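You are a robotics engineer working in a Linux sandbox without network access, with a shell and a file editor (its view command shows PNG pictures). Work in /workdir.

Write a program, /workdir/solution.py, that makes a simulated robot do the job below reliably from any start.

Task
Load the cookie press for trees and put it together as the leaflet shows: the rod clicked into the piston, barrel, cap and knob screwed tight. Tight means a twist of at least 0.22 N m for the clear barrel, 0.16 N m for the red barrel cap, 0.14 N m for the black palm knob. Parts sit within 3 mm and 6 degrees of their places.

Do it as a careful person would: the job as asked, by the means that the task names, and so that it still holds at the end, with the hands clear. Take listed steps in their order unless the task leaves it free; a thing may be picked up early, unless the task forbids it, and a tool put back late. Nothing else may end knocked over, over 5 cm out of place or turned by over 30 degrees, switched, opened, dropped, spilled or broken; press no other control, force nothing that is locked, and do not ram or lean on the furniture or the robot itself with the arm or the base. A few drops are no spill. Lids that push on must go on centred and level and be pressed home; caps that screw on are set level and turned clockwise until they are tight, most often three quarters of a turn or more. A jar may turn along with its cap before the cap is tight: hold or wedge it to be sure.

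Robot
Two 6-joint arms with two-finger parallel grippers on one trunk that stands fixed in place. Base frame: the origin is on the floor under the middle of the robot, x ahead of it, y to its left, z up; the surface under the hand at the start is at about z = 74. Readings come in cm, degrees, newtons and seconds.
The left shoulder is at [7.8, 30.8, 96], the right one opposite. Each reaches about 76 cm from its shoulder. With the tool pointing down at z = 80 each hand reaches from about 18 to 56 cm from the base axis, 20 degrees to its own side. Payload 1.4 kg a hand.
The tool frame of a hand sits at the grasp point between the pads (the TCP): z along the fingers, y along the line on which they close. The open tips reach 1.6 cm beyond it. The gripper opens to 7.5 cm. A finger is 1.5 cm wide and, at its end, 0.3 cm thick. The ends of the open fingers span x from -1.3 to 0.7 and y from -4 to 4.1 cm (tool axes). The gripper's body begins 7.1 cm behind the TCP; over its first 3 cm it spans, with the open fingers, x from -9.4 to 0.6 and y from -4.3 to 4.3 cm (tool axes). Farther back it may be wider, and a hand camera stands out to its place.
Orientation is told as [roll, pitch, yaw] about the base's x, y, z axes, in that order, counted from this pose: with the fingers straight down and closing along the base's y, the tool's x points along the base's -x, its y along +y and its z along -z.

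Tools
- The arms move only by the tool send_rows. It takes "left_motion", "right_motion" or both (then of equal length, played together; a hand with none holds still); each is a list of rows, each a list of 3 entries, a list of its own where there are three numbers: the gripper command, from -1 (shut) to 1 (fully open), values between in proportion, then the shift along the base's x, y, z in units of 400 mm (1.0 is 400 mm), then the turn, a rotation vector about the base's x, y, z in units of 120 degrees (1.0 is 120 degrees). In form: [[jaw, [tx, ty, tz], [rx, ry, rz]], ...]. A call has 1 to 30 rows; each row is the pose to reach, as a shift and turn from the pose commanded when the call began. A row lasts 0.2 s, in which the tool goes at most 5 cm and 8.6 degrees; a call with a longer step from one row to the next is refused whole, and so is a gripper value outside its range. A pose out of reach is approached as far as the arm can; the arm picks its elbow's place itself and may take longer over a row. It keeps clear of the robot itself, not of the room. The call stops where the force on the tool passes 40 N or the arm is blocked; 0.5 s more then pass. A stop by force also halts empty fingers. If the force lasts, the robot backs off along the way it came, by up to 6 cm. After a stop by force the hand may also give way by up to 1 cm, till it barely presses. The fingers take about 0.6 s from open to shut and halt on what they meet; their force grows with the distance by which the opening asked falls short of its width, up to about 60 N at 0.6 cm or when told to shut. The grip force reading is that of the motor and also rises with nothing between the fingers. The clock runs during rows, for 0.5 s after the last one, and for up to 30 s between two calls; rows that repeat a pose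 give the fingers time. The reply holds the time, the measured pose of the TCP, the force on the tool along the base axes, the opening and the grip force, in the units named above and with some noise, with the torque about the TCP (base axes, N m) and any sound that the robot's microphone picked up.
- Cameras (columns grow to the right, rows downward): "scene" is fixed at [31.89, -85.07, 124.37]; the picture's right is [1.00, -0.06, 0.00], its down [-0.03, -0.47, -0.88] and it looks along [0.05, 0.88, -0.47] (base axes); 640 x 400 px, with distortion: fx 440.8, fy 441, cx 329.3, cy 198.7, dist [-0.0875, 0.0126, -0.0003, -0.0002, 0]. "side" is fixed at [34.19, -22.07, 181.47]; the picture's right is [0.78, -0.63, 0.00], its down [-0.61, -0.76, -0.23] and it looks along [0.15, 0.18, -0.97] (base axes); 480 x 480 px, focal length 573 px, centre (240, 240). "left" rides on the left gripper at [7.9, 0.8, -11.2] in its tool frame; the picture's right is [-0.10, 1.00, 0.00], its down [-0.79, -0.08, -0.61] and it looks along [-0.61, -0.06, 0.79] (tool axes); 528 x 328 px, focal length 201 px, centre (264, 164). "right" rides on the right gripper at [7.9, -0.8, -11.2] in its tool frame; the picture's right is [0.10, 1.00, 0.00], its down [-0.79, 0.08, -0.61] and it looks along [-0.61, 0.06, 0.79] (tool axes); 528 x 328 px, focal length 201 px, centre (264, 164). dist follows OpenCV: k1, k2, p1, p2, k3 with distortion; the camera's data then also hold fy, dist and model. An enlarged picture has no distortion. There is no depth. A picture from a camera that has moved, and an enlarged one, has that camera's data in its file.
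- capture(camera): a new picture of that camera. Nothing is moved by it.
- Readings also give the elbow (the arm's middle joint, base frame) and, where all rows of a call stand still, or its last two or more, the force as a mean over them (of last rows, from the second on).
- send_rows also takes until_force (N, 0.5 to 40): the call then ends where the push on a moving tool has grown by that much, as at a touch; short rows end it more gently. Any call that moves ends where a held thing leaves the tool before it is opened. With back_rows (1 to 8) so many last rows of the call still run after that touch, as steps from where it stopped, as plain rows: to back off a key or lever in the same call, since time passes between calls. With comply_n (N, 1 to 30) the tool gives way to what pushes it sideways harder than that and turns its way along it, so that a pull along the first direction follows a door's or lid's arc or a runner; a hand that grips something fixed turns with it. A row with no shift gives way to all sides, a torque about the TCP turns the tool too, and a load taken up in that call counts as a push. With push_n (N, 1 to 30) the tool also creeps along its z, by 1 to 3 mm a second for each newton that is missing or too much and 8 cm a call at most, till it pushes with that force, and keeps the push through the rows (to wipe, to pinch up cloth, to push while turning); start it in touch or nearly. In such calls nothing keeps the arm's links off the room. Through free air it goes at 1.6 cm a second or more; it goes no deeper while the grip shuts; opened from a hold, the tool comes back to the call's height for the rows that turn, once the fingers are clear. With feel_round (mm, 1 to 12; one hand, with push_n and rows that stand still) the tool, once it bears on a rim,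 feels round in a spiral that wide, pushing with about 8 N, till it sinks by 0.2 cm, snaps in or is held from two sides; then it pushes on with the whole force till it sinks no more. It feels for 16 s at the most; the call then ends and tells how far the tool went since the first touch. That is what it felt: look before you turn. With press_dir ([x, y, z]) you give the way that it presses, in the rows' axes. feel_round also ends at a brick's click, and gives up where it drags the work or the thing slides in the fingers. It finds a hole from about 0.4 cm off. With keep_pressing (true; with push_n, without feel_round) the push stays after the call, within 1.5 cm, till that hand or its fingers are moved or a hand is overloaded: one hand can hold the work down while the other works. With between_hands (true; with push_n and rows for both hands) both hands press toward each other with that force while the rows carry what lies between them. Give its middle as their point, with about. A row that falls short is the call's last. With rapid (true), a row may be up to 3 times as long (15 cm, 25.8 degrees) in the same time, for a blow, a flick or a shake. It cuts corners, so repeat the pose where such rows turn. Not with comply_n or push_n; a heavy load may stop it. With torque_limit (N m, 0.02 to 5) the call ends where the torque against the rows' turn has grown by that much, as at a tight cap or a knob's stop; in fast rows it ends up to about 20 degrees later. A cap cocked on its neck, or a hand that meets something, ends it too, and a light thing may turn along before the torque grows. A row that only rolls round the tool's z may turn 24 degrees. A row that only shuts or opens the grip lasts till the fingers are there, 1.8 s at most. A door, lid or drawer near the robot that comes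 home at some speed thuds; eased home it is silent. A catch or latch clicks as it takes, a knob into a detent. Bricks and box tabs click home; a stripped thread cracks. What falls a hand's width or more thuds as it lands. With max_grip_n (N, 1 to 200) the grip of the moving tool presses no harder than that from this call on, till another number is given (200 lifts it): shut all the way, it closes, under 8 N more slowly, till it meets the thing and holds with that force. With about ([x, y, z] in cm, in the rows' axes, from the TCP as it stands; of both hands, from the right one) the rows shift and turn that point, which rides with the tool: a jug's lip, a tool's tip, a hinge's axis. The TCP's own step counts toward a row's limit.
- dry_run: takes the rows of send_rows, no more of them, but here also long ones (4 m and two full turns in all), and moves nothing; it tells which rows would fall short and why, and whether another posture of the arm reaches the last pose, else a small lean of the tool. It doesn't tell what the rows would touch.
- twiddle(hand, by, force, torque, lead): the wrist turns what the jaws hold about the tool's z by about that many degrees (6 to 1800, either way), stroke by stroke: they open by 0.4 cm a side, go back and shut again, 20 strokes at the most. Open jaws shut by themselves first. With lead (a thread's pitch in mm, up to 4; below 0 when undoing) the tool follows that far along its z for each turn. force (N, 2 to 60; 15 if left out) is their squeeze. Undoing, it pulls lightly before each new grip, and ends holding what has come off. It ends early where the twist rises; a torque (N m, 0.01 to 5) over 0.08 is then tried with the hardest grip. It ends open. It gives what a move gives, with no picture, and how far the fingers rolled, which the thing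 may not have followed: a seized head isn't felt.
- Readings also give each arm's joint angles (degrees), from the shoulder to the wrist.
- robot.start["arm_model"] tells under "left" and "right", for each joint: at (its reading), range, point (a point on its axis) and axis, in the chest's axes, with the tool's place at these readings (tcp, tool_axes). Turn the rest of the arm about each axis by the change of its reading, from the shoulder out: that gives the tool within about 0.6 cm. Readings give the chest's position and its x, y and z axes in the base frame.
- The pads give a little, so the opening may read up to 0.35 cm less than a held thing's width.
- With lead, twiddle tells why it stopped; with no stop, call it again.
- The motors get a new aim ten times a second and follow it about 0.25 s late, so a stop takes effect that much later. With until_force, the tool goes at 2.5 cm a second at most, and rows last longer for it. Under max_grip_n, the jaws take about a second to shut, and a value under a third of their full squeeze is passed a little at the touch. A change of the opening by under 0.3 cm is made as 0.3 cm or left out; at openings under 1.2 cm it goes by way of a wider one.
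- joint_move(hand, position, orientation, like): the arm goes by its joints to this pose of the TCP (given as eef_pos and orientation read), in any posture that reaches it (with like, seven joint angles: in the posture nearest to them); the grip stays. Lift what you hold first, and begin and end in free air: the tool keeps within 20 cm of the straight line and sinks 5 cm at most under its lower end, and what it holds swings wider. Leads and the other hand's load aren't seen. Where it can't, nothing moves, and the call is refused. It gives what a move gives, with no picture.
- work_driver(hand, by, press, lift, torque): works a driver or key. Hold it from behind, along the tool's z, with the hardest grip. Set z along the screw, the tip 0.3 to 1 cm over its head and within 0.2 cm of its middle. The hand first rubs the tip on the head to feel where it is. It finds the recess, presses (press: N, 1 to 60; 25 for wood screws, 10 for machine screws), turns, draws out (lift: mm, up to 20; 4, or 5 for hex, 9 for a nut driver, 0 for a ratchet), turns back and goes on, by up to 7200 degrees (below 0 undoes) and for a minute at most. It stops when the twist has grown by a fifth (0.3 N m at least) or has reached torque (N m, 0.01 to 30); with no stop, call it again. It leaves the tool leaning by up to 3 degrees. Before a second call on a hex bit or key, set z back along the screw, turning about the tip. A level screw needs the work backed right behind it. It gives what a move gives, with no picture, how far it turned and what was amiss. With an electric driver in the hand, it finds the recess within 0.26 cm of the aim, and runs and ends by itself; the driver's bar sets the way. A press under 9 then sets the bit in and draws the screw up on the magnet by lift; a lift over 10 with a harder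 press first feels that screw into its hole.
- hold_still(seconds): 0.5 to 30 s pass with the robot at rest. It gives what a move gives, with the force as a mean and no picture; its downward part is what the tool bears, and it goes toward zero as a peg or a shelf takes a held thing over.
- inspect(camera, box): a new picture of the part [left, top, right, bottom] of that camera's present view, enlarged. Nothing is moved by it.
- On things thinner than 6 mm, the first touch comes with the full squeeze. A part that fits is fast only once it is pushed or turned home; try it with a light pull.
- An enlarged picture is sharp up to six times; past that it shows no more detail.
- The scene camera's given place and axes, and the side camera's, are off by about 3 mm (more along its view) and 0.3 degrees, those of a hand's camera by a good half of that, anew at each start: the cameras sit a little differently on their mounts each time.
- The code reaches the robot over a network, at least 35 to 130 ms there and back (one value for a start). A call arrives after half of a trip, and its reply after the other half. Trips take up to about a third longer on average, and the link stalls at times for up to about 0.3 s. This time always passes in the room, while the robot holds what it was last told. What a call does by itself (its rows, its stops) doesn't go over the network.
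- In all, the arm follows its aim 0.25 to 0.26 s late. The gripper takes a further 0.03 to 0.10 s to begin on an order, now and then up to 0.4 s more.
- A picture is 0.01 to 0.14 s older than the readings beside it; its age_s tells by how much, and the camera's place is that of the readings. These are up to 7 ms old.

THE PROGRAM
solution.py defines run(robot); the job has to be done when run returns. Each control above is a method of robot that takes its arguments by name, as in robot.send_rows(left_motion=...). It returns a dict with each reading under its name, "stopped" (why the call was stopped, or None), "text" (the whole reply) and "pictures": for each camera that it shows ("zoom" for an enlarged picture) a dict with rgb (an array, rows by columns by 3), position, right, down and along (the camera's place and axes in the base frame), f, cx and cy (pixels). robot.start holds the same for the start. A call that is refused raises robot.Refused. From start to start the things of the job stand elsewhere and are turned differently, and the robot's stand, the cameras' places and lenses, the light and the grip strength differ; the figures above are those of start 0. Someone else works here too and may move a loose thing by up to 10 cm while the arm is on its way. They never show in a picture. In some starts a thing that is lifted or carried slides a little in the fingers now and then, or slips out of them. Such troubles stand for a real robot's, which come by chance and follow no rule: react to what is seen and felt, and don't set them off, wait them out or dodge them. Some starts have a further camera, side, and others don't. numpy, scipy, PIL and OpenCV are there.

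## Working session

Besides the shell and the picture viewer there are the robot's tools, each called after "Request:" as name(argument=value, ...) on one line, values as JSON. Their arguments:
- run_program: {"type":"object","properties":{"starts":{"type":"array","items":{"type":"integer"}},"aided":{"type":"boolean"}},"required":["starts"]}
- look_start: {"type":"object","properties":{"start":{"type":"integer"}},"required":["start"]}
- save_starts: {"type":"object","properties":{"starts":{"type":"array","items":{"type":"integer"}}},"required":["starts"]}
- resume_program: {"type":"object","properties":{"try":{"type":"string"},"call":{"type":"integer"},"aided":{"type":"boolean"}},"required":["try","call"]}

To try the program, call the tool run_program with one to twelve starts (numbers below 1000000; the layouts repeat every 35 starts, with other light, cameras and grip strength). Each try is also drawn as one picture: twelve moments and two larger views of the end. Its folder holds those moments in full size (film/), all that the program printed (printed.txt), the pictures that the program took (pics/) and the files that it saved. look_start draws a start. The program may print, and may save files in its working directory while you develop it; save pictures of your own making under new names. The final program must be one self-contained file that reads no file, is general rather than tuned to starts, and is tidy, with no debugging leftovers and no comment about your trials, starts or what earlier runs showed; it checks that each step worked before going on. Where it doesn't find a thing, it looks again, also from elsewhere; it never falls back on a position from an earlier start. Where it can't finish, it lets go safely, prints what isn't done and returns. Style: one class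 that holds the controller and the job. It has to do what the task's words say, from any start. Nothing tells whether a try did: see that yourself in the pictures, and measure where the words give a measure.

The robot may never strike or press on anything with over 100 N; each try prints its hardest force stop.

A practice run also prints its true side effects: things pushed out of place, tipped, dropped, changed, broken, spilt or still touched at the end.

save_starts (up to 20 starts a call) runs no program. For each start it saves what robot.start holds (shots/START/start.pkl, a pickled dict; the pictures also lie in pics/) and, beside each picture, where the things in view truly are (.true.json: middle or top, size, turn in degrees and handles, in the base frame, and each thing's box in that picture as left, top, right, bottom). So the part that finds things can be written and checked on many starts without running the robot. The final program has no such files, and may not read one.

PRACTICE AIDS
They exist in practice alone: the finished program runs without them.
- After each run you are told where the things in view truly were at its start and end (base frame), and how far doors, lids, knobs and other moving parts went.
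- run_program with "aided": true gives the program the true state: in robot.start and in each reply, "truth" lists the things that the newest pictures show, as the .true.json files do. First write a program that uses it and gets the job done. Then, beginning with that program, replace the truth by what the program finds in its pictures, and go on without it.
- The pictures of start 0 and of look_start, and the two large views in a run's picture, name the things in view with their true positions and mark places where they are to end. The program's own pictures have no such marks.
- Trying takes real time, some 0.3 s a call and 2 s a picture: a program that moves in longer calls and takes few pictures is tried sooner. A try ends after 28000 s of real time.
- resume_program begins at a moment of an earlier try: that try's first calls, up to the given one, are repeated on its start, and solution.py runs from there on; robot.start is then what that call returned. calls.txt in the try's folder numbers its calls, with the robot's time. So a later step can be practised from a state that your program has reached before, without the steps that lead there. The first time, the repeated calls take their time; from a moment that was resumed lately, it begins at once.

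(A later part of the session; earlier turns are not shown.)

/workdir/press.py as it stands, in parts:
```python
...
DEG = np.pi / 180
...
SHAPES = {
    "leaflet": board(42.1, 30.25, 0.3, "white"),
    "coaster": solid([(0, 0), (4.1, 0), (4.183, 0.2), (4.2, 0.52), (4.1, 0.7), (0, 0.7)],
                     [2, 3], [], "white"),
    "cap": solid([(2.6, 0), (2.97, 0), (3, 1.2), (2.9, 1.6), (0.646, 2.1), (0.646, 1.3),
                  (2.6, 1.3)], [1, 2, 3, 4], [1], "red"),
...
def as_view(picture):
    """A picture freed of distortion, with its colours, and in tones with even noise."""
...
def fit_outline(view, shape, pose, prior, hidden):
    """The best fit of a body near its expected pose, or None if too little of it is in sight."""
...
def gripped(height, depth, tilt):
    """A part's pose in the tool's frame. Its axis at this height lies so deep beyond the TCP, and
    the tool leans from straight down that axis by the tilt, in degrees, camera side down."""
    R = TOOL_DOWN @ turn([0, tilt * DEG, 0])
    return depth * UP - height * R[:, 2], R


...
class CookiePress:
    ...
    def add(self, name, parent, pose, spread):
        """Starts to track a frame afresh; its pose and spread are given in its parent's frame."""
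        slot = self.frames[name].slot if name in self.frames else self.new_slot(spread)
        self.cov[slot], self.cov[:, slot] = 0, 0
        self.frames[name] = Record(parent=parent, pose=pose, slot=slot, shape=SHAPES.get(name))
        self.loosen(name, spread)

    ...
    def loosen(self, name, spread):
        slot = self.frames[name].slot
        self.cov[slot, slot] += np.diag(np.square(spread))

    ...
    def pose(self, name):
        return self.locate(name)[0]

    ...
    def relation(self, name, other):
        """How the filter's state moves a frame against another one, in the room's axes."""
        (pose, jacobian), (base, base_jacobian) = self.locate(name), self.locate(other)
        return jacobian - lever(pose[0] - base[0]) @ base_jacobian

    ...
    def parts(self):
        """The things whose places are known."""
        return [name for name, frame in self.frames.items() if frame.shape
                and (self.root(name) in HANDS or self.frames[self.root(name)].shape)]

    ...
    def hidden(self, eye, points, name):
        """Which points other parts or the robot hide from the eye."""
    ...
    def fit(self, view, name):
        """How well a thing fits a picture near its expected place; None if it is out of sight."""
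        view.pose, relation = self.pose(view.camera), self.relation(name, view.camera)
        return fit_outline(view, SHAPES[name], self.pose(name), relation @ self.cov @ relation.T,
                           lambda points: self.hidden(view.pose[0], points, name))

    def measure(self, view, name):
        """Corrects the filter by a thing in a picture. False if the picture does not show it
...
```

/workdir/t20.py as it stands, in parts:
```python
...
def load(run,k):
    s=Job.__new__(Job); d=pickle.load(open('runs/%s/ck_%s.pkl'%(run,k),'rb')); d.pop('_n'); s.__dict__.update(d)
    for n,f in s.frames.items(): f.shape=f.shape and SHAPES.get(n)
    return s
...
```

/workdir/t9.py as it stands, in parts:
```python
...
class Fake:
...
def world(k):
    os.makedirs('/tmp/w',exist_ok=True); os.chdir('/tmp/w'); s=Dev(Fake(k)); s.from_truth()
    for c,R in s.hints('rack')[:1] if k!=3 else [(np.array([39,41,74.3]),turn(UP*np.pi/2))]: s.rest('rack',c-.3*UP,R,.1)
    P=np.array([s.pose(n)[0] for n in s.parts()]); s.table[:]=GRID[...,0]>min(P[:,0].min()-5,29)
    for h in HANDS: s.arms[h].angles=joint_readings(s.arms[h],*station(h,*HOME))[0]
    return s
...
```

View /tmp/cs.png

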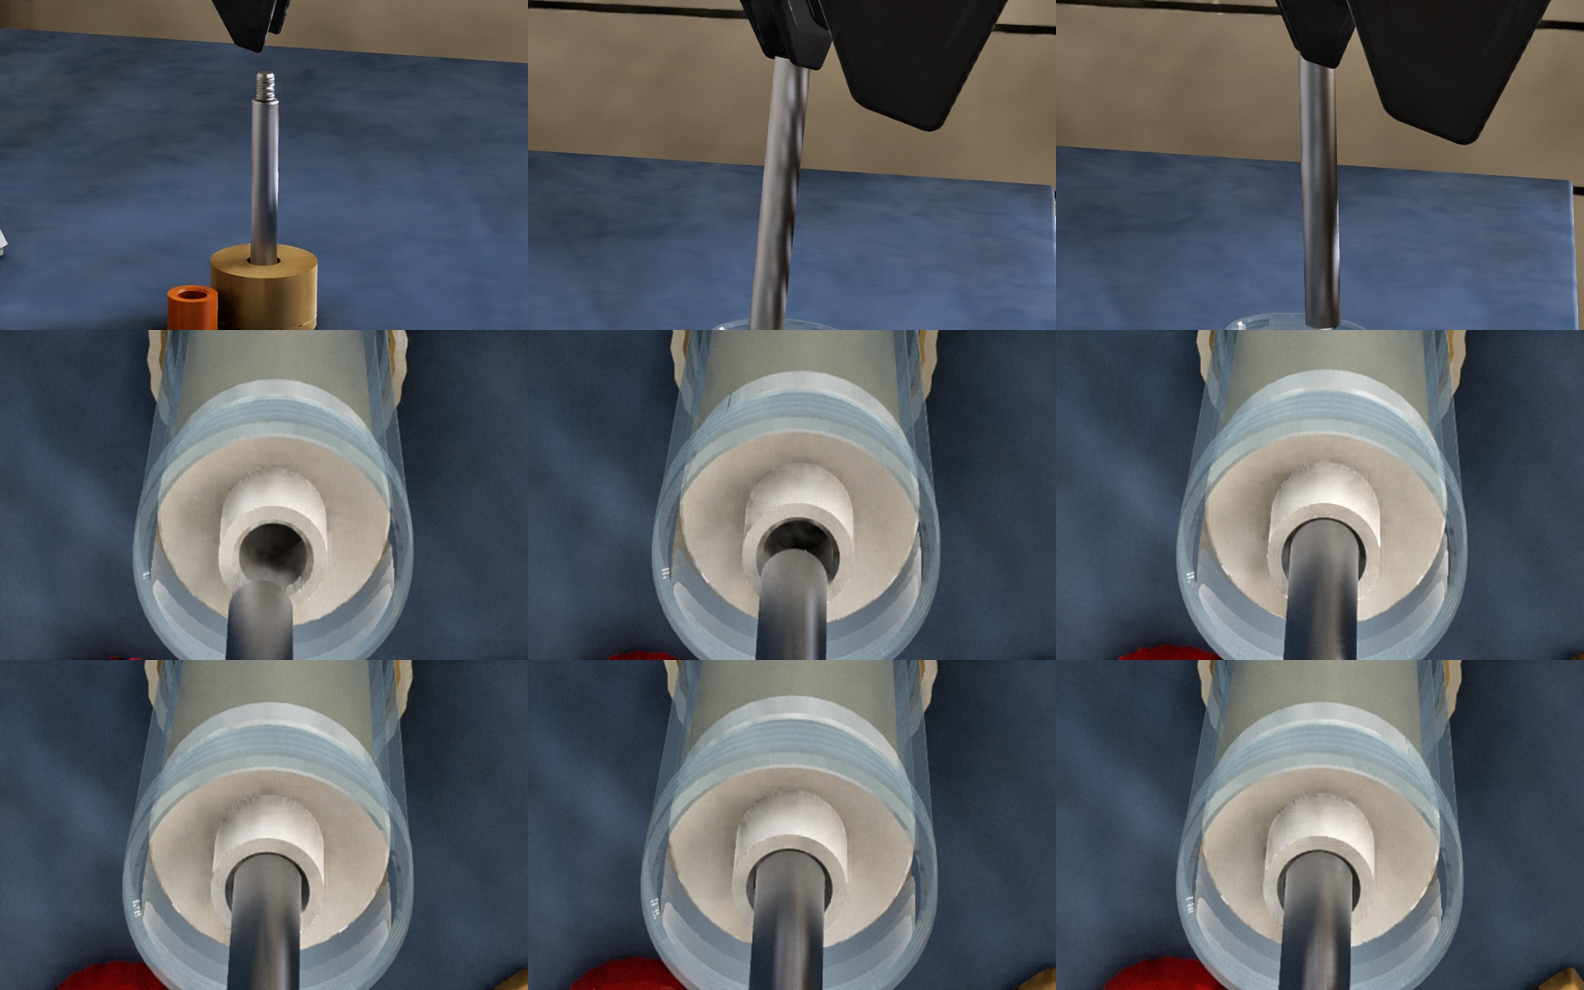

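```bash
cd /workdir && cat src/p2_fit.py | sed -n 36,212p; grep -n "FETCH rod" -A 32 runs/052_start52/log.txt | cut -c1-200
```

```text
def as_view(picture):
    """A picture freed of distortion, with its colours, and in tones with even noise."""
    rgb, f = np.asarray(picture["rgb"], np.uint8), picture["f"]
    centre = np.array([picture["cx"], picture["cy"]]) - 0.5
    distortion = np.array(picture.get("dist", np.zeros(5)), float)
    if distortion.any():
        rgb = cv2.undistort(rgb, np.array([[f, 0, centre[0]], [0, f, centre[1]], UP]), distortion)
    axes = np.stack([picture["right"], picture["down"], picture["along"]], 1)
    return Record(rgb=rgb, f=f, centre=centre, size=np.array(rgb.shape[1::-1]), bulge=distortion[0],
                  pose=(np.array(picture["position"], float), turn(turn_vector(axes))), colours=colours_of(rgb, f),
                  tone=cv2.GaussianBlur(16 * np.sqrt(rgb.astype(np.float32) + 8), (0, 0), 0.8))


def project(view, points):
    local = (points - view.pose[0]) @ view.pose[1]
    return view.centre + view.f * local[..., :2] / np.maximum(local[..., 2:], 0.1)


def framed(view, points, border=3):
    pixels = project(view, points)
    return ((pixels > border) & (pixels < view.size - 1 - border)).all(-1)


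def window(view, pixels, margin):
    """The edges of the part of the camera's own picture that is to be enlarged to show these pixels."""
    offsets = pixels - view.centre
    pixels = view.centre + offsets * (1 + view.bulge * dot(offsets, offsets)[:, None] / view.f ** 2)
    low, high = pixels.min(0) - margin, pixels.max(0) + margin
    extra = np.maximum(view.size / 6 - (high - low), 0) / 2
    return [int(round(edge)) for edge in np.r_[np.maximum(low - extra, 0), np.minimum(high + extra, view.size)]]


def sample(image, pixels):
    """An image's values at the pixels, or at its border for those beyond it."""
    column, row = (np.clip(pixels[..., k] + 0.5, 0, image.shape[1 - k] - 1).astype(int) for k in (0, 1))
    return image[row, column]


# ---------------------------------------------------------------- fitting outlines to pictures

def nudged(pose, motion):
    return pose[0] + motion[:3], turn(motion[3:6]) @ pose[1]


def visible_outline(view, shape, pose, hidden, count):
    """About so many outline points in the body's frame, less those that can't be seen."""
    points, tangents = outline(shape, (view.pose[0] - pose[0]) @ pose[1], shape.girth / count)
    world = points @ pose[1].T + pose[0]
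    seen = framed(view, world) & ~hidden(world)
    return Record(points=points[seen], tangents=tangents[seen], share=seen.sum() / max(len(seen), 1), tint=shape.tint,
                  inner=0.8 * points[seen] + 0.1 * shape.height * UP)


def edge_model(view, edges, pose):
    """Pixels and normals of outline points, and their motion as the body shifts, turns, swells."""
    arms = edges.points @ pose[1].T
    local = (arms + pose[0] - view.pose[0]) @ view.pose[1]
    depth, axes = np.maximum(local[:, 2:], 0.1), view.pose[1].T
    slope = (axes[:2] - (local[:, :2] / depth)[..., None] * axes[2]) * (view.f / depth)[..., None]
    outward = unit(edges.points * [1, 1, 0]) @ pose[1].T
    direction = unit(dot(slope, (edges.tangents @ pose[1].T)[:, None]))
    return Record(pixels=view.centre + view.f * local[:, :2] / depth,
                  normals=direction[:, ::-1] * [1, -1],
                  inner=project(view, edges.inner @ pose[1].T + pose[0]),
                  motion=np.concatenate([slope, np.cross(arms[:, None], slope),
                                         slope @ outward[..., None]], 2))


def nearest_edges(view, pixels, normals, reach):
    """Offset along each normal to the likeliest edge, and the contrast of that edge."""
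    offsets = np.arange(-reach - 1.5, reach + 1.6, 0.5)
    profile = 0
    for side in (-1.5, 0, 1.5):
        at = (pixels + side * normals[:, ::-1] * [1, -1])[:, None] + offsets[:, None] * normals[:, None]
        profile = profile + cv2.remap(view.tone, at.astype(np.float32), None, cv2.INTER_LINEAR,
                                      borderMode=cv2.BORDER_REPLICATE) / 3
    slope = np.linalg.norm(profile[:, 2:] - profile[:, :-2], axis=2)
    before, here, after, offsets = slope[:, :-2], slope[:, 1:-1], slope[:, 2:], offsets[2:-2]
    merit = ((here >= before) & (here > after)) * np.minimum(here, 25)
    best = np.arange(len(pixels)), (merit * np.exp(-1.4 * (offsets / reach) ** 2)).argmax(1)
    bend = np.minimum(before[best] - 2 * here[best] + after[best], -1e-6)
    return offsets[best[1]] + 0.25 * np.clip((before[best] - after[best]) / bend, -1, 1), merit[best]


def edge_maps(view, blur):
    """How strongly an edge runs near each second pixel, for eight directions of its normal."""
    gx, gy = (cv2.Sobel(view.tone, cv2.CV_32F, *order) / 8 for order in ((1, 0), (0, 1)))
    xx, xy, yy = (cv2.pyrDown(dot(a, b)) for a, b in ((gx, gx), (gx, gy), (gy, gy)))
    maps = []
    for c, s in heading(np.arange(8) * np.pi / 8)[:, :2].astype(np.float32):
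        strength = np.sqrt(np.clip(c * c * xx + 2 * c * s * xy + s * s * yy, 0, 64)) / 8
        maps.append(cv2.GaussianBlur(strength, (0, 0), blur / 2) * max(1, blur / 3))
    return np.pad(maps - 0.8 * np.mean(maps, 0), ((0, 0), (1, 1), (1, 1)))


def likely_motions(view, model, tint, prior):
    """A few distinct small motions under which the outline lies near edges round its tint."""
    root = np.linalg.cholesky(prior)
    motion = model.motion[..., :6] @ root
    spread = np.sqrt((motion ** 2).sum((1, 2)).mean())
    if spread < 1.5:
        return [np.zeros(6)]
    random = np.random.default_rng(0)
    maps, matches = edge_maps(view, np.clip(spread / 8, 1.2, 6)), tinted(view.colours, tint)
    bins = np.round(np.arctan2(*model.normals.T[::-1]) * 8 / np.pi).astype(int) % 8
    draws = 1.4 * random.standard_normal((2500, 6))
    for scatter in (0.4, 0.2, None):
        moves = np.tensordot(draws, motion, (1, 2))
        at = np.clip(((model.pixels + moves) / 2 + 1.5).astype(int), 0, np.array(maps.shape[:0:-1]) - 1)
        merit = (120 * maps[bins, at[..., 1], at[..., 0]].mean(1)
                 + 20 * sample(matches, model.inner + moves).mean(1) - dot(draws, draws) / 2)
        draws = draws[np.argsort(-merit)]
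        if scatter:
            draws = np.repeat(draws[:60], 20, 0) + scatter * random.standard_normal((1200, 6))
    across, chosen = dot(motion.transpose(2, 0, 1), model.normals), []
    while len(draws) and len(chosen) < 3:
        chosen.append(root @ draws[0])
        draws = draws[((draws - draws[0]) @ across).std(1) > 2]
    return chosen + [np.zeros(6)]


def refine(view, edges, pose, prior, motion):
    """Pulls the outline onto the nearest edges; tells how well it fits and what it measures."""
    firmness = np.diag([0.0] * 6 + [1 / 0.012 ** 2])
    stiffness = firmness + np.pad(np.linalg.inv(prior), (0, 1))
    motion = np.r_[motion, 0]
    for reach in (7, 5, 4, 3, 2.5):
        model = edge_model(view, edges, nudged(pose, motion))
        rows = dot(model.motion.transpose(2, 0, 1), model.normals).T
        start = model.pixels + model.normals * rows[:, 6:] * motion[6]
        offsets, contrast = nearest_edges(view, start, model.normals, reach)
        values = offsets + rows @ motion
        for _ in range(4):
            misses = values - rows @ motion
            weights = np.clip(contrast / 8, 0, 1) / (1 + (4 * misses / reach) ** 2) * 150 / len(rows)
            info, pull = rows.T @ (rows * weights[:, None]), rows.T @ (weights * values)
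            motion = np.linalg.solve(info + stiffness, pull)
    support = np.mean(np.clip((contrast - 1.5) / 3, 0, 1) * np.exp(-(misses / 1.2) ** 2))
    info = info + firmness
    return Record(motion=motion[:6], support=support, surprise=motion @ stiffness @ motion,
                  doubt=min(np.sqrt(np.trace(prior[:3, :3])), 3),
                  match=tinted(sample(view.colours, model.inner), edges.tint).mean(), share=edges.share,
                  info=info[:6, :6] - np.outer(info[6, :6], info[6, :6]) / info[6, 6],
                  pull=pull[:6] - info[6, :6] * pull[6] / info[6, 6])


def fit_outline(view, shape, pose, prior, hidden):
    """The best fit of a body near its expected pose, or None if too little of it is in sight."""
    prior = prior + 1e-7 * np.eye(6)
    few = visible_outline(view, shape, pose, hidden, 200)
    if few.share < 0.3:
        return None
    fits = [refine(view, few, pose, prior, motion)
            for motion in likely_motions(view, edge_model(view, few, pose), shape.tint, prior)]
    motion = max(fits, key=lambda fit: 80 * fit.support + 20 * fit.match - fit.surprise / 2).motion
    p, R = nudged(pose, motion)
    many = visible_outline(view, shape, (p, R), hidden, 600)
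    edge_on = not (shape.flat or shape.sides) and abs(R[:, 2] @ unit(p - view.pose[0])) < 0.17
    return None if edge_on or many.share < 0.3 else refine(view, many, pose, prior, motion)


def missed(results):
    """Whether some look should have shown a thing and none did."""
    return False in results and True not in results


def as_measurement(fit, sight_line):
    """Rows, values and noise by which a fit measures the body's motion against the camera."""
    strength, directions = np.linalg.eigh(fit.info)
    root, directions = np.sqrt(strength[strength > 0.01]), directions.T[strength > 0.01]
    rows = root[:, None] * directions
    floor = np.diag([0.01 ** 2] * 3 + [(0.25 * DEG) ** 2] * 3)
    floor[:3, :3] += np.outer(sight_line, sight_line) * 0.002 ** 2
    return rows, directions @ fit.pull / root, np.eye(len(root)) + rows @ floor @ rows.T


481:FETCH rod
482-TAKE rod right merit 10.0 tool z [ 0.24  0.1  -0.97]
483-#328 t399 send l n18 j-0.29 d[-1.81 42.78 17.42]  p [26.72, 38.28, 106.66] F [0.1, 0.0, 0.4] T [0.05, -0.01, 0.02] w 2.69 g 0.0  
484-#329 t400 send r n2 j-0.17 d[0. 0. 0.]  p [26.25, -38.73, 106.22] F [0.5, 0.0, -0.8] T [0.02, -0.01, 0.02] w 3.13 g 0.0  
485-#330 t403 send r n11 j-0.17 d[ 23.68  27.08 -17.54]  p [49.91, -11.51, 88.8] F [5.5, 2.7, 0.4] T [-0.02, 0.04, 0.0] w 3.13 g 0.0  
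486-  @331 right holder sup 0.91 sur 2 m1.0 sh1.0 d[-0.24 -0.04 -0.  ] r[-0.03  0.3   1.09] holder c[ 49.56 -11.68  75.5 ] tilt 0.0 0.08s
487-  @331 right coaster sup 0.69 sur 1 m1.0 sh1.0 d[ 0.12 -0.01 -0.1 ] r[-0.07 -0.14 -0.05] coaster c[48.56 35.32 74.41] tilt 0.5 0.07s
488-  @331 right leaflet sup 0.97 sur 12 m0.8 sh0.5 d[-0.03  0.05 -0.22] r[0.16 0.33 0.02] leaflet c[67.59 -5.86 87.32] tilt 59.9 0.03s
489-  @331 right rod sup 0.61 sur 3 m1.0 sh0.8 d[ 0.03 -0.03 -0.01] r[ 0.04  0.03 -0.56] rod c[ 49.64 -11.59  80.05] tilt 0.2 0.03s
490-  @332 right rod sup 0.63 sur 7 m1.0 sh0.8 d[-0.02 -0.13 -0.03] r[-0.03 -0.12 -3.78] rod c[ 49.62 -11.7   80.05] tilt 0.1 0.08s
491-  @333 scene rod sup 0.83 sur 2 m1.0 sh0.8 d[-0.04  0.01  0.01] r[-0.09 -0.05 -0.18] rod c[ 49.59 -11.69  80.06] tilt 0.1 0.08s
492-#334 t406 send r n4 j-0.17 d[-0.12 -0.19 -4.08]  p [49.77, -11.71, 84.61] F [5.5, 2.5, 0.1] T [-0.02, 0.04, -0.02] w 3.13 g 0.1  
493-  @335 right rod sup 0.73 sur 4 m1.0 sh0.8 d[-0.1  -0.13 -0.13] r[-0.09  0.22 -0.2 ] rod c[ 49.59 -11.71  80.05] tilt 0.2 0.08s
494-#336 t407 send r n4 j-0.17 d[ 0.05 -0.13 -1.21]  p [49.9, -11.86, 83.77] F [-0.2, -0.3, 0.2] T [0.0, 0.01, 0.01] w 3.13 g 0.1  
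495-#337 t408 send r n2 j-0.17 d[-0.08  0.02 -0.4 ]  p [49.76, -11.84, 83.17] F [-0.7, -0.2, 0.4] T [0.01, 0.06, 0.05] w 3.13 g 0.0  
496-#338 t409 send r n2 j-1.00 d[0. 0. 0.] {'max_grip_n': 60} p [49.71, -11.85, 83.16] F [-1.6, -0.2, -0.8] T [0.01, 0.01, 0.03] w 1.09 g 53.7  
497-#339 t411 send r n5 j-1.00 d[-0.02 -0.02  5.01]  p [49.45, -11.9, 87.31] F [2.2, 1.0, -2.3] T [0.03, -0.05, 0.04] w 1.09 g 54.3  
498-  @340 right rod sup 0.85 sur 1 m1.0 sh0.6 d[0.08 0.01 0.01] r[ 0.47 -0.15 -0.14] rod c[ 49.37 -11.88  84.13] tilt 1.0 0.08s
499-#341 t415 send r n14 j-1.00 d[-20.79   8.91   9.13]  p [28.9, -3.1, 96.8] F [1.3, 1.4, -1.3] T [-0.02, 0.03, 0.01] w 1.09 g 53.8  
500-  @342 right rod sup 0.87 sur 2 m1.0 sh0.6 d[0.02 0.02 0.04] r[ 0.41 -0.24  0.01] rod c[29.06 -3.24 93.69] tilt 0.5 0.08s
501-  @343 right piston sup 0.86 sur 2 m0.9 sh0.8 d[-0.06  0.04  0.01] r[ 0.12  0.41 -0.02] piston c[28.79 -3.08 84.2 ] tilt 0.2 0.10s
502-  @344 scene rod sup 0.85 sur 0 m1.0 sh0.6 d[-0.    0.    0.02] r[ 0.04 -0.03 -0.  ] rod c[29.03 -3.23 93.7 ] tilt 0.6 0.09s
503-#345 t416 send r n3 j-1.00 d[-0.21  0.18 -2.01]  p [28.7, -2.99, 95.13] F [1.3, 1.8, 0.5] T [-0.02, 0.02, 0.02] w 1.09 g 54.1  
504-  @346 right rod sup 0.87 sur 1 m1.0 sh0.6 d[-0.01 -0.02  0.01] r[-0.09 -0.04 -0.12] rod c[28.78 -3.14 92.03] tilt 0.8 0.08s
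505-  @347 right piston sup 0.81 sur 1 m0.8 sh0.7 d[-0.11  0.01 -0.01] r[-0.01  0.24 -0.  ] piston c[28.77 -3.06 84.2 ] tilt 0.2 0.09s
506-#348 t418 send r n2 j-1.00 d[-0.04  0.11 -0.74]  p [28.66, -2.91, 94.36] F [0.6, 1.3, 0.2] T [-0.04, 0.02, 0.05] w 1.09 g 54.0  
507-  @349 right rod sup 0.86 sur 2 m1.0 sh0.6 d[-0.02 -0.04 -0.01] r[-0.27  0.09  0.53] rod c[28.73 -3.06 91.28] tilt 0.4 0.08s
508-  @350 right piston sup 0.80 sur 1 m0.8 sh0.7 d[ 0.04 -0.05 -0.02] r[-0.04  0.07 -0.02] piston c[28.8  -3.08 84.2 ] tilt 0.3 0.08s
509-#351 t420 send r n5 j-1.00 d[ 0.03 -0.03 -1.5 ]  p [28.72, -2.85, 92.89] F [0.5, 1.1, -0.4] T [-0.01, 0.0, 0.01] w 1.09 g 54.6  
510-#352 t421 send r n3 j-1.00 d[ 0.01 -0.1  -0.44]  p [28.71, -2.87, 92.65] F [0.6, 1.2, 2.0] T [-0.05, 0.04, 0.0] w 1.09 g 54.1  
511-#353 t422 send r n2 j-1.00 d[ 0.03 -0.07 -0.19]  p [28.73, -2.9, 92.61] F [0.9, 1.1, 4.2] T [-0.06, 0.06, -0.01] w 1.09 g 53.7  
512-#354 t424 send r n5 j-1.00 d[-1.86 -2.06 -2.87]  p [28.59, -2.93, 92.26] F [0.3, 0.7, 13.3] T [0.03, -0.01, 0.06] w 1.09 g 53.8  
513-#355 t425 send r n3 j-1.00 d[-0.68 -0.7  -1.19]  p [28.54, -2.97, 92.25] F [-1.7, -1.4, 18.5] T [0.07, -0.07, -0.04] w 1.09 g 54.3  {'heard': 'snap'}
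```

```bash
cd /workdir && python - <<'EOF'
import json,glob,numpy as np,cv2
np.set_printoptions(precision=2,suppress=True)
from press import *
# hand-camera pictures in which the tool is near the rod's holder or high over the site
def tcp(j):
    R=np.array([j['right'],j['down'],j['along']]).T
    Rm=np.array([[0.10,1,0],[-.79,.08,-.61],[-.61,.06,.79]]).T
    Rt=R@np.linalg.inv(Rm); return np.array(j['position'])-Rt@[7.9,-.8,-11.2]
T=[]
for run,h in (('054_start68',(50,-27)),('054_start72',(50,-27)),('054_start67',(45,-12))):
    fs=sorted(glob.glob('runs/%s/pics/*_zoom.json'%run),key=lambda f:int(f.split('/')[-1].split('_')[0]))
    P=[tcp(json.load(open(f))) for f in fs]
    k=[i for i,p in enumerate(P) if np.hypot(*(p[:2]-h))<1.5 and 83<p[2]<90]
    print(run,[(fs[i].split('/')[-1][:3],P[i]) for i in range(k[0],k[-1]+9) if P[i][2]<100])
    for i in (k[-2],k[-1],k[-1]+1,k[-1]+2):
        im=cv2.resize(cv2.imread(fs[i][:-4]+'png'),(400,249)); cv2.putText(im,run[-2:]+' '+fs[i].split('/')[-1][:3],(3,14),0,.45,(0,255,255),1); T.append(im)
cv2.imwrite('/tmp/cs.png',np.vstack([np.hstack(T[i:i+4]) for i in (0,4,8)]))
EOF
```

```text
054_start68 [('405', array([ 50.06, -26.84,  88.78])), ('408', array([ 49.86, -26.84,  84.51])), ('413', array([ 49.59, -26.89,  87.38])), ('415', array([30.66, -7.61, 97.13])), ('416', array([30.66, -7.62, 97.12])), ('422', array([30.69, -7.4 , 96.66])), ('423', array([30.69, -7.4 , 96.65])), ('430', array([30.54, -7.42, 96.38])), ('431', array([30.55, -7.43, 96.38])), ('446', array([30.53, -7.38, 95.39]))]
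054_start72 [('544', array([ 50.07, -26.8 ,  88.44])), ('547', array([ 49.94, -26.9 ,  84.37])), ('551', array([ 49.67, -27.11,  87.33])), ('553', array([ 24.69, -11.86,  96.92])), ('554', array([ 24.68, -11.84,  96.94])), ('557', array([ 24.41, -11.52,  94.95])), ('558', array([ 24.39, -11.5 ,  94.96])), ('560', array([ 24.5 , -11.49,  94.34])), ('561', array([ 24.49, -11.47,  94.34])), ('575', array([ 23.99, -11.87,  98.57]))]
054_start67 [('356', array([ 44.94, -11.2 ,  88.96])), ('359', array([ 44.68, -11.33,  84.7 ])), ('363', array([ 44.6 , -11.72,  87.49])), ('365', array([27.52, -1.09, 96.93])), ('366', array([27.52, -1.09, 96.93])), ('369', array([27.17, -1.14, 95.38])), ('370', array([27.17, -1.14, 95.38])), ('372', array([27.23, -1.12, 94.92])), ('373', array([27.23, -1.12, 94.92])), ('384', array([27.18, -1.21, 98.72]))]
```

View /tmp/cs.png

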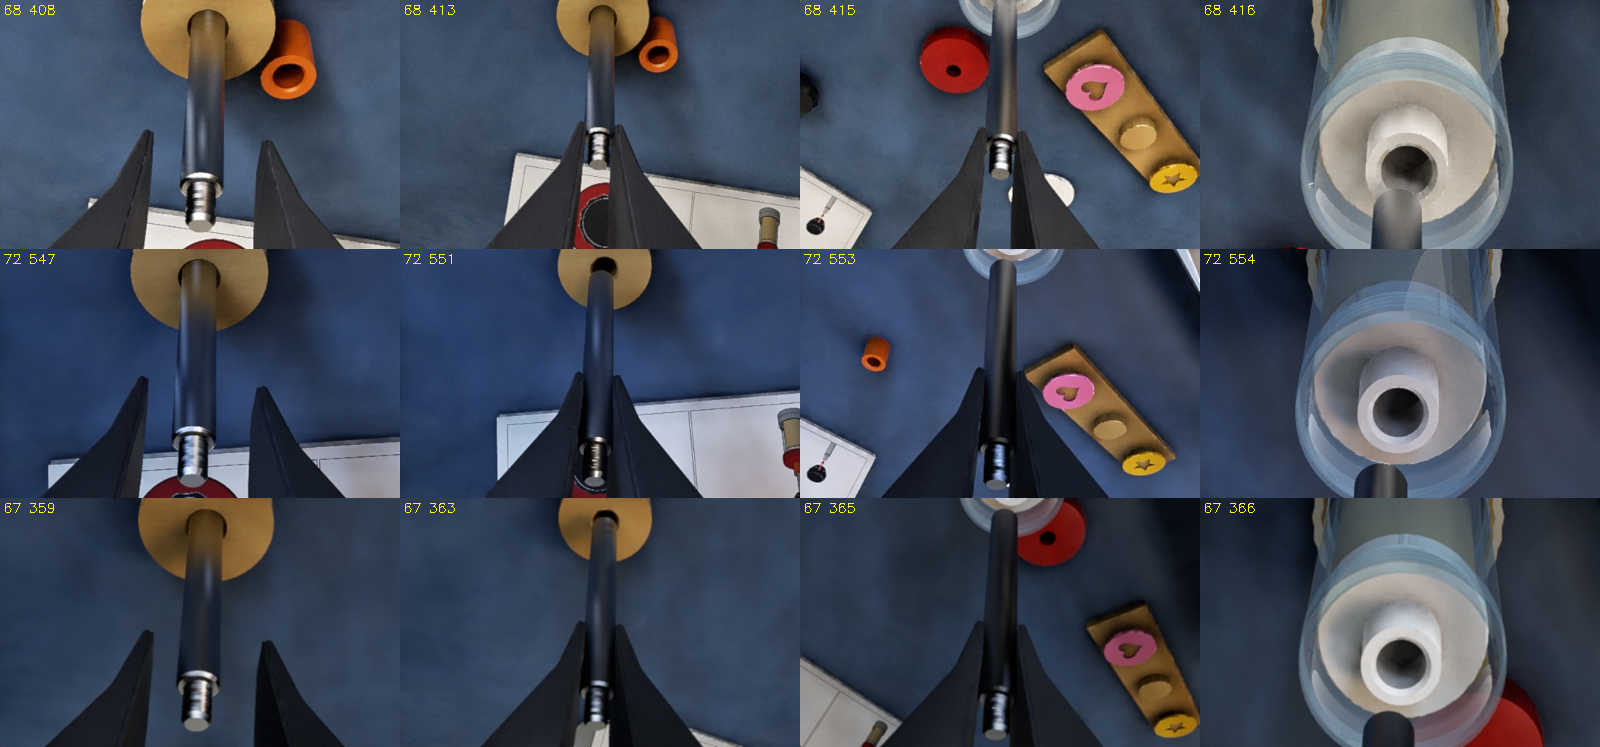

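```bash
cd /workdir && cp -r src src_054 && cat > t32.py <<'EOF'
from t9 import *
def tcp(j,hand):
    R=np.array([j['right'],j['down'],j['along']]).T; sg=1 if hand=='right' else -1
    Rm=np.array([[0.10*sg,1,0],[-.79,.08*sg,-.61],[-.61,.06*sg,.79]]).T
    Rt=R@np.linalg.inv(Rm); return np.array(j['position'])-Rt@[7.9,-.8*sg,-11.2],Rt
def cases(run):
    fs=sorted(glob.glob('/workdir/runs/%s/pics/*_zoom.json'%run),key=lambda f:int(f.split('/')[-1].split('_')[0]))
    J=[json.load(open(f)) for f in fs]; P=[tcp(j,'right') for j in J]
    for i in range(1,len(fs)-9):
        if 480<J[i]['f']<560 and 86.5<P[i][0][2]<88.3 and 84<P[i-1][0][2]<85.2 and np.linalg.norm((P[i][0]-P[i-1][0])[:2])<1 and 630<J[i-1]['f']<720 and P[i][0][0]>42:
            return [(fs[k],J[k]) for k in range(i,i+(30 if '68' in run else 7)) if 480<J[k]['f']<560]
    return []
s0=world(0); cov0=s0.cov.copy(); slides=np.arange(-3,1.1,.25)
print(' '*22,*['%4.1f'%x for x in slides])
for run in sys.argv[1:]:
    for f,j in cases(run):
        s=world(0); hand='right'
        for n in s.parts(): s.frames[n].shape=None
        j['rgb']=cv2.imread(f[:-4]+'png')[...,::-1].copy(); view=as_view(j); view.camera='right camera'
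        s.arms[hand].opening=1.1; s.add('rod',hand,gripped(8,.5,15),[.12,.15,.12,2*DEG,2*DEG,2*DEG]); fr=s.frames['rod']; p,R=fr.pose; out=[]; t=time.time()
        for sl in slides:
            fr.pose=p+sl*R[:,2],R; fit=s.fit(view,'rod'); out.append(fit.support if fit else 0)
        print(run,f.split('/')[-1][:3].ljust(9),*['%4.0f'%(100*x) for x in out],' best %.2f gain %.2f %.1fs'%(slides[np.argmax(out)],max(out)-out[12],time.time()-t))
EOF
python t32.py 054_start68 054_start66 054_start67 054_start69 & python t32.py 054_start70 054_start71 054_start72 054_start73 052_start50 052_start51 > /tmp/b.txt; wait; cat /tmp/b.txt
```

```text
                       -3.0 -2.8 -2.5 -2.2 -2.0 -1.8 -1.5 -1.2 -1.0 -0.8 -0.5 -0.2  0.0  0.2  0.5  0.8  1.0
054_start68 413         75   79   79   75   78   72   77   77   78   78   77   79   78   73   72   74   72  best -2.50 gain 0.01 1.2s
054_start68 415         80   82   82   83   83   75   76   69   68   67   64   62   62   63   64   69   70  best -2.25 gain 0.21 1.1s
054_start68 422         83   87   87   87   87   79   79   80   76   69   69   70   71   72   67   75   75  best -2.50 gain 0.16 1.1s
054_start68 430         81   80   77   78   80   79   80   72   70   70   66   66   69   70   69   73   75  best -3.00 gain 0.12 1.1s
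054_start68 446         80   82   83   82   81   80   72   74   73   74   76   77   77   71   75   75   78  best -2.50 gain 0.07 1.1s
054_start68 457         83   82   81   79   78   75   74   71   70   71   73   74   70   68   70   72   71  best -3.00 gain 0.13 1.1s
054_start68 476         75   81   81   80   79   79   75   70   69   74   72   74   72   70   71   74   72  best -2.50 gain 0.10 1.1s
054_start68 487         80   84   83   81   80   82   77   71   71   72   74   75   70   70   73   74   75  best -2.75 gain 0.14 1.1s
054_start68 506         86   87   88   86   85   80   79   80   76   75   76   75   75   73   81   82   81  best -2.50 gain 0.14 1.2s
054_start68 515         70   70   70   74   74   74   74   65   66   65   69   69   68   65   58   67   67  best -2.00 gain 0.06 1.1s
054_start68 519         62   83   83   81   82   80   79   68   80   80   79   73   70   71   69   70   71  best -2.75 gain 0.14 1.0s
054_start68 526         61   65   68   68   68   61   60   62   56   59   65   61   63   58   58   62   61  best -2.50 gain 0.05 1.1s
054_start68 530         74   72   73   74   73   73   73   72   69   69   69   68   69   69   71   71   68  best -3.00 gain 0.04 1.2s
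054_start67 363         68   68   68   69   77   80   80   80   81   86   86   86   87   86   86   84   81  best 0.00 gain 0.00 1.1s
054_start67 365         70   68   71   72   76   79   80   81   85   85   88   88   88   89   86   87   84  best 0.25 gain 0.00 1.1s
054_start67 369         76   77   76   77   77   80   81   81   85   86   86   86   87   88   84   87   88  best 1.00 gain 0.01 1.1s
054_start67 372         74   75   74   78   84   85   85   84   84   88   88   88   86   87   84   87   87  best -0.75 gain 0.01 1.1s
054_start69 435         71   71   70   74   69   80   75   77   78   81   76   77   77   77   79   81   77  best -0.75 gain 0.04 1.1s
                       -3.0 -2.8 -2.5 -2.2 -2.0 -1.8 -1.5 -1.2 -1.0 -0.8 -0.5 -0.2  0.0  0.2  0.5  0.8  1.0
054_start72 551         64   62   65   67   68   68   75   76   75   85   87   91   92   92   91   89   91  best 0.00 gain 0.00 1.2s
052_start51 486         67   66   63   60   59   59   58   75   75   76   77   86   86   87   88   88   81  best 0.75 gain 0.03 1.1s
052_start51 488         67   64   60   57   65   64   59   67   67   66   77   87   89   87   88   88   84  best 0.00 gain 0.00 1.1s
052_start51 492         67   67   68   70   62   61   67   73   73   73   80   89   88   90   91   91   84  best 0.75 gain 0.03 1.1s
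052_start51 495         71   72   73   71   69   69   68   68   69   73   73   88   88   88   89   89   85  best 0.50 gain 0.01 1.1s
```

```bash
cd /workdir && cat > t32.py <<'EOF'
from t9 import *
import re
def tcp(j,hand):
    R=np.array([j['right'],j['down'],j['along']]).T; sg=1 if hand=='right' else -1
    Rm=np.array([[0.10*sg,1,0],[-.79,.08*sg,-.61],[-.61,.06*sg,.79]]).T
    Rt=R@np.linalg.inv(Rm); return np.array(j['position'])-Rt@[7.9,-.8*sg,-11.2],Rt
def cases(run):
    k=int(run.split('start')[1])%35; rod=[t for t in Fake(k).start['truth'] if t['name']=='steel rod'][0]['centre']
    fs=sorted(glob.glob('/workdir/runs/%s/pics/*_zoom.json'%run),key=lambda f:int(f.split('/')[-1].split('_')[0]))
    J=[json.load(open(f)) for f in fs]; P=[tcp(j,'right') for j in J]
    for i in range(len(fs)//3,len(fs)-9):
        if 86<P[i][0][2]<89 and 83<P[i-1][0][2]<85.6 and np.linalg.norm((P[i][0]-P[i-1][0])[:2])<1.5 and np.linalg.norm((P[i][0]-rod)[:2])<3:
            tilt=np.degrees(np.arccos(-P[i-1][1][2,2]))*np.sign(-P[i-1][1][2,0]); tilt=min((0,15,30,-20,45,60),key=lambda t:abs(t-tilt+1))
            return [(fs[k],J[k],tilt) for k in range(i,i+(30 if '68' in run else 7)) if abs(J[k]['f']/J[i]['f']-1)<.15 and P[k][0][2]<100]
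    print(run,'none'); return []
def states(run):
    s=None
    for f,j,tilt in cases(run):
        hand='right'
        if s is None:
            s=world(0); s.overlays=False
            for n in s.parts(): s.frames[n].shape=None
            s.arms[hand].opening=1.1; s.add('rod',hand,gripped(8,.5 if tilt<40 else 1.2,tilt),[.12,.15,.12,2*DEG,2*DEG,2*DEG]); s.arms[hand].held='rod'
        j['rgb']=cv2.imread(f[:-4]+'png')[...,::-1].copy(); view=as_view(j); view.camera='right camera'
        yield s,view,run+' '+f.split('/')[-1][:3]+' t%d'%tilt
if __name__=='__main__':
  slides=np.arange(-3,1.1,.25)
  print(' '*19,*['%4.1f'%x for x in slides])
  ENDS=Record(**{**vars(SHAPES['rod']),'sides':[3]})
  for run in sys.argv[1:]:
    for s,view,tag in states(run):
        s.loosen('rod',[.04,.02,.04,.005,.013,.005]); ok=s.measure(view,'rod'); out=[]; t=time.time(); (p,R)=s.pose('rod')
        rel=s.relation('rod',view.camera); prior=rel@s.cov@rel.T; prior[:3,:3]+=np.outer(R[:,2],R[:,2])*.1**2
        for sl in slides:
            fit=fit_outline(view,ENDS,(p+sl*R[:,2],R),prior,lambda points: s.hidden(view.pose[0],points,'rod')); out.append(fit.support if fit else 0)
        print(tag,*['%4.0f'%(100*x) for x in out],' best %.2f gain %.2f %.1fs'%(slides[np.argmax(out)],max(out)-out[12],time.time()-t),ok)
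EOF
python t32.py 054_start68 054_start66 054_start67 054_start69 054_start70 054_start71 > /tmp/a.txt & python t32.py  054_start72 054_start73 052_start5{0,1,2,4,5} > /tmp/b.txt; wait; cat /tmp/a.txt /tmp/b.txt
```

```text
                    -3.0 -2.8 -2.5 -2.2 -2.0 -1.8 -1.5 -1.2 -1.0 -0.8 -0.5 -0.2  0.0  0.2  0.5  0.8  1.0
054_start68 413 t15   47   59   70   72   71   70   54   49   56   47   52   55   51   57   53   49   48  best -2.25 gain 0.21 0.6s True
054_start68 415 t15   51   48   54   77   77   78   78   37   47   46   52   39   45   42   45   17   25  best -1.50 gain 0.33 0.6s True
054_start68 422 t15   49   46   61   60   71   72   71   71   48   46   47   38   47   48   46   26   24  best -1.75 gain 0.25 0.6s True
054_start68 430 t15   52   49   48   56   71   73   73   73   46   52   51   50   43   42   23   22   25  best -1.50 gain 0.31 0.6s True
054_start68 446 t15   55   56   51   54   73   73   75   75   47   47   51   54   55   51   44   41   23  best -1.50 gain 0.21 0.6s True
054_start68 457 t15   54   50   51   75   75   75   77   76   48   48   53   49   52   48   43   25   23  best -1.50 gain 0.25 0.6s True
054_start68 476 t15   57   57   47   55   76   75   75   53   44   45   37   49   53   51   45   42   44  best -2.00 gain 0.23 0.6s True
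054_start68 487 t15   45   47   49   65   74   74   74   49   34   44   52   52   53   53   45   47   23  best -1.50 gain 0.21 0.7s True
054_start68 506 t15   43   48   49   70   80   79   79   79   43   62   68   63   40   48   36   63   51  best -2.00 gain 0.40 0.6s True
054_start68 515 t15   52   54   44   53   68   48   75   54   52   50   53   63   64   52   54   50   60  best -1.50 gain 0.11 0.6s True
054_start68 519 t15   46   49   51    0    0    0    0    0    0    0    0    0    0    0    0    0    0  best -2.50 gain 0.51 0.1s True
054_start68 526 t15   41   52   50   61   65   70   66   69   61   49   64   34   34   51   41   44   51  best -1.75 gain 0.36 0.7s True
054_start68 530 t15   31   37   49   49   77   76   75   77   58   59   56   43   45   44   39   40   41  best -1.25 gain 0.33 0.6s True
054_start66 422 t30   52   54   48   44   46   52   46   57   53   54   33   73   73   79   79   68   54  best 0.50 gain 0.06 0.6s True
054_start66 424 t30   53   55   61   62   56   52   47   49   41   40   47   57   59   78   86   78   82  best 0.50 gain 0.27 0.6s True
054_start66 428 t30   55   65   62   59   55   49   47   49   63   41   69   69   71   64   86   81   81  best 0.50 gain 0.15 0.6s True
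054_start66 431 t30   58   58   56   62   54   46   44   50   51   49   46   66   67   73   79   86   87  best 1.00 gain 0.19 0.6s True
054_start67 363 t15   41   56   48   39   37   33   35   50   52   58   60   63   62   57   40   49   48  best -0.25 gain 0.01 0.6s True
054_start67 365 t15   37   33   30   27   23   35   36   42   44   46   71   73   73   71   52   52   51  best 0.00 gain 0.00 0.6s True
054_start67 369 t15   46   30   30   29   44   45   48   63   62   46   59   70   71   62   53   51   72  best 1.00 gain 0.01 0.6s True
054_start67 372 t15   38   36   33   23   27   33   34   57   59   59   45   71   68   65   55   57   62  best -0.25 gain 0.03 0.6s True
054_start69 435 t15   52   51   48   44   45   44   38   46   46   43   48   52   53   50   53   34   33  best 0.50 gain 0.00 0.6s True
054_start69 437 t15   51   52   48   45   47   49   46   45   43   39   47   74   71   71   72   51   42  best -0.25 gain 0.03 0.6s True
054_start69 441 t15   56   57   57   47   58   57   56   40   45   45   62   69   69   68   57   57   45  best -0.25 gain 0.01 0.6s True
054_start69 444 t15   49   52   51   48   54   53   56   46   38   55   68   68   71   68   67   60   53  best 0.00 gain 0.00 0.6s True
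054_start70 439 t30   45   48   50   50   48   47   40   42   49   49   71   71   71   55   54   55   43  best -0.50 gain 0.00 0.6s True
054_start70 441 t30   44   48   40   44   44   48   61   61   59   40   91   91   91   90   83   57   54  best -0.50 gain 0.01 0.6s True
054_start70 445 t30   44   43   42   47   54   48   60   66   51   46   86   86   87   86   85   67   60  best 0.00 gain 0.00 0.6s True
054_start70 448 t30   38   42   45   56   56   56   56   49   48   47   50   88   87   87   83   62   51  best -0.25 gain 0.01 0.6s True
054_start71 416 t15   34   39   39   46   45   44   49   52   55   45   56   59   60   60   57   39   46  best 0.25 gain 0.01 0.6s True
054_start71 418 t15   40   35   42   41   45   46   49   50   42   43   77   82   82   81   70   58   54  best 0.00 gain 0.00 0.6s True
054_start71 422 t15   33   42   46   43   48   49   57   58   51   45   78   77   78   71   71   68   64  best 0.00 gain 0.00 0.6s True
054_start71 425 t15   36   41   40   40   40   43   48   49   40   53   77   77   77   70   69   55   67  best -0.25 gain 0.00 0.6s True
                    -3.0 -2.8 -2.5 -2.2 -2.0 -1.8 -1.5 -1.2 -1.0 -0.8 -0.5 -0.2  0.0  0.2  0.5  0.8  1.0
054_start72 551 t15   42   39   34   36   38   39   28   25   33   35   35   54   55   54   55   37   29  best 0.50 gain 0.00 0.7s True
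054_start72 553 t15   29   41   43   47   51   53   53   40   45   44   77   80   81   69   68   54   51  best 0.00 gain 0.00 0.6s True
054_start72 557 t15   40   31   42   43   53   55   55   46   36   41   66   75   75   75   64   59   55  best 0.00 gain 0.00 0.6s True
054_start72 560 t15   41   35   37   48   51   57   55   43   42   55   72   73   75   65   64   51   51  best 0.00 gain 0.00 0.6s True
054_start73 456 t30   46   42   43   55   37   49   53   43   44   54   61   59   71   71   69   68   44  best 0.25 gain 0.00 0.6s True
054_start73 458 t30   32   46   41   54   58   47   45   49   41   67   83   82   82   78   77   52   50  best -0.50 gain 0.01 0.6s True
054_start73 462 t30   43   44   47   49   56   51   52   50   44   57   82   76   82   82   82   52   49  best 0.25 gain 0.00 0.6s True
054_start73 465 t30   52   48   46   55   54   57   52   55   39   65   61   71   76   76   61   57   53  best 0.00 gain 0.00 0.6s True
052_start50 459 t15   45   31   39   39   43   43   36   36   32   50   59   73   75   73   42   64   70  best 0.00 gain 0.00 0.6s True
052_start50 461 t15   34   44   45   50   49   47   56   61   53   55   76   76   75   67   70   61   55  best -0.25 gain 0.01 0.6s True
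052_start50 465 t15   36   41   43   42   48   48   54   53   57   56   76   76   77   67   65   69   70  best 0.00 gain 0.00 0.6s True
052_start50 468 t15   31   30   33   28   38   50   62   60   60   51   78   79   79   68   64   73   73  best -0.25 gain 0.00 0.6s True
052_start51 486 t15   58   58   53   56   54   35   36   37   44   43   43   44   49   47   57   55   38  best -3.00 gain 0.09 0.7s True
052_start51 488 t15   51   54   44   46   59   56   54   47   48   42   73   74   76   77   70   54   54  best 0.25 gain 0.00 0.6s True
052_start51 492 t15   50   55   52   54   59   56   53   55   37   44   70   76   76   77   63   64   56  best 0.25 gain 0.00 0.6s True
052_start51 495 t15   51   48   55   53   59   57   46   43   32   45   69   76   75   71   71   59   71  best -0.25 gain 0.00 0.6s True
052_start52 377 t15   45   40   42   31   30   39   37   35   46   52   59   63   68   71   72   56   56  best 0.50 gain 0.04 0.6s True
052_start52 380 t15   49   51   51   47   50   44   46   39   43   44   70   76   77   77   73   57   53  best 0.25 gain 0.00 0.6s True
052_start52 384 t15   49   49   53   46   46   49   47   53   43   44   72   73   74   66   62   57   59  best 0.00 gain 0.00 0.6s True
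052_start52 387 t15   50   50   58   57   57   64   49   47   47   46   56   72   72   62   61   51   64  best 0.00 gain 0.00 0.6s True
052_start54 455 t15   49   56   52   53   49   47   26   40   47   47   50   49   56   58   47   39   32  best 0.25 gain 0.02 0.6s True
052_start54 457 t15   55   58   54   53   54   44   44   47   55   50   77   77   78   77   69   60   55  best 0.00 gain 0.00 0.6s True
052_start54 461 t15   42   46   48   43   47   55   54   60   66   66   64   78   78   79   62   53   62  best 0.25 gain 0.01 0.6s True
052_start54 464 t15   47   51   45   58   60   47   54   55   58   65   70   70   80   75   58   55   59  best 0.00 gain 0.00 0.6s True
052_start55 412 t30   42   53   56   56   61   55   59   60   44   69   70   76   81   79   77   42   47  best 0.00 gain 0.00 0.6s True
052_start55 414 t30   58   52   53   50   47   45   51   47   41   48   84   85   85   78   79   56   58  best -0.25 gain 0.00 0.6s True
052_start55 418 t30   52   50   53   56   35   46   58   47   45   49   90   90   90   81   79   54   54  best 0.00 gain 0.00 0.6s True
052_start55 421 t30   51   50   52   56   46   47   56   52   49   55   90   90   90   72   70   54   53  best -0.50 gain 0.00 0.6s True
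```

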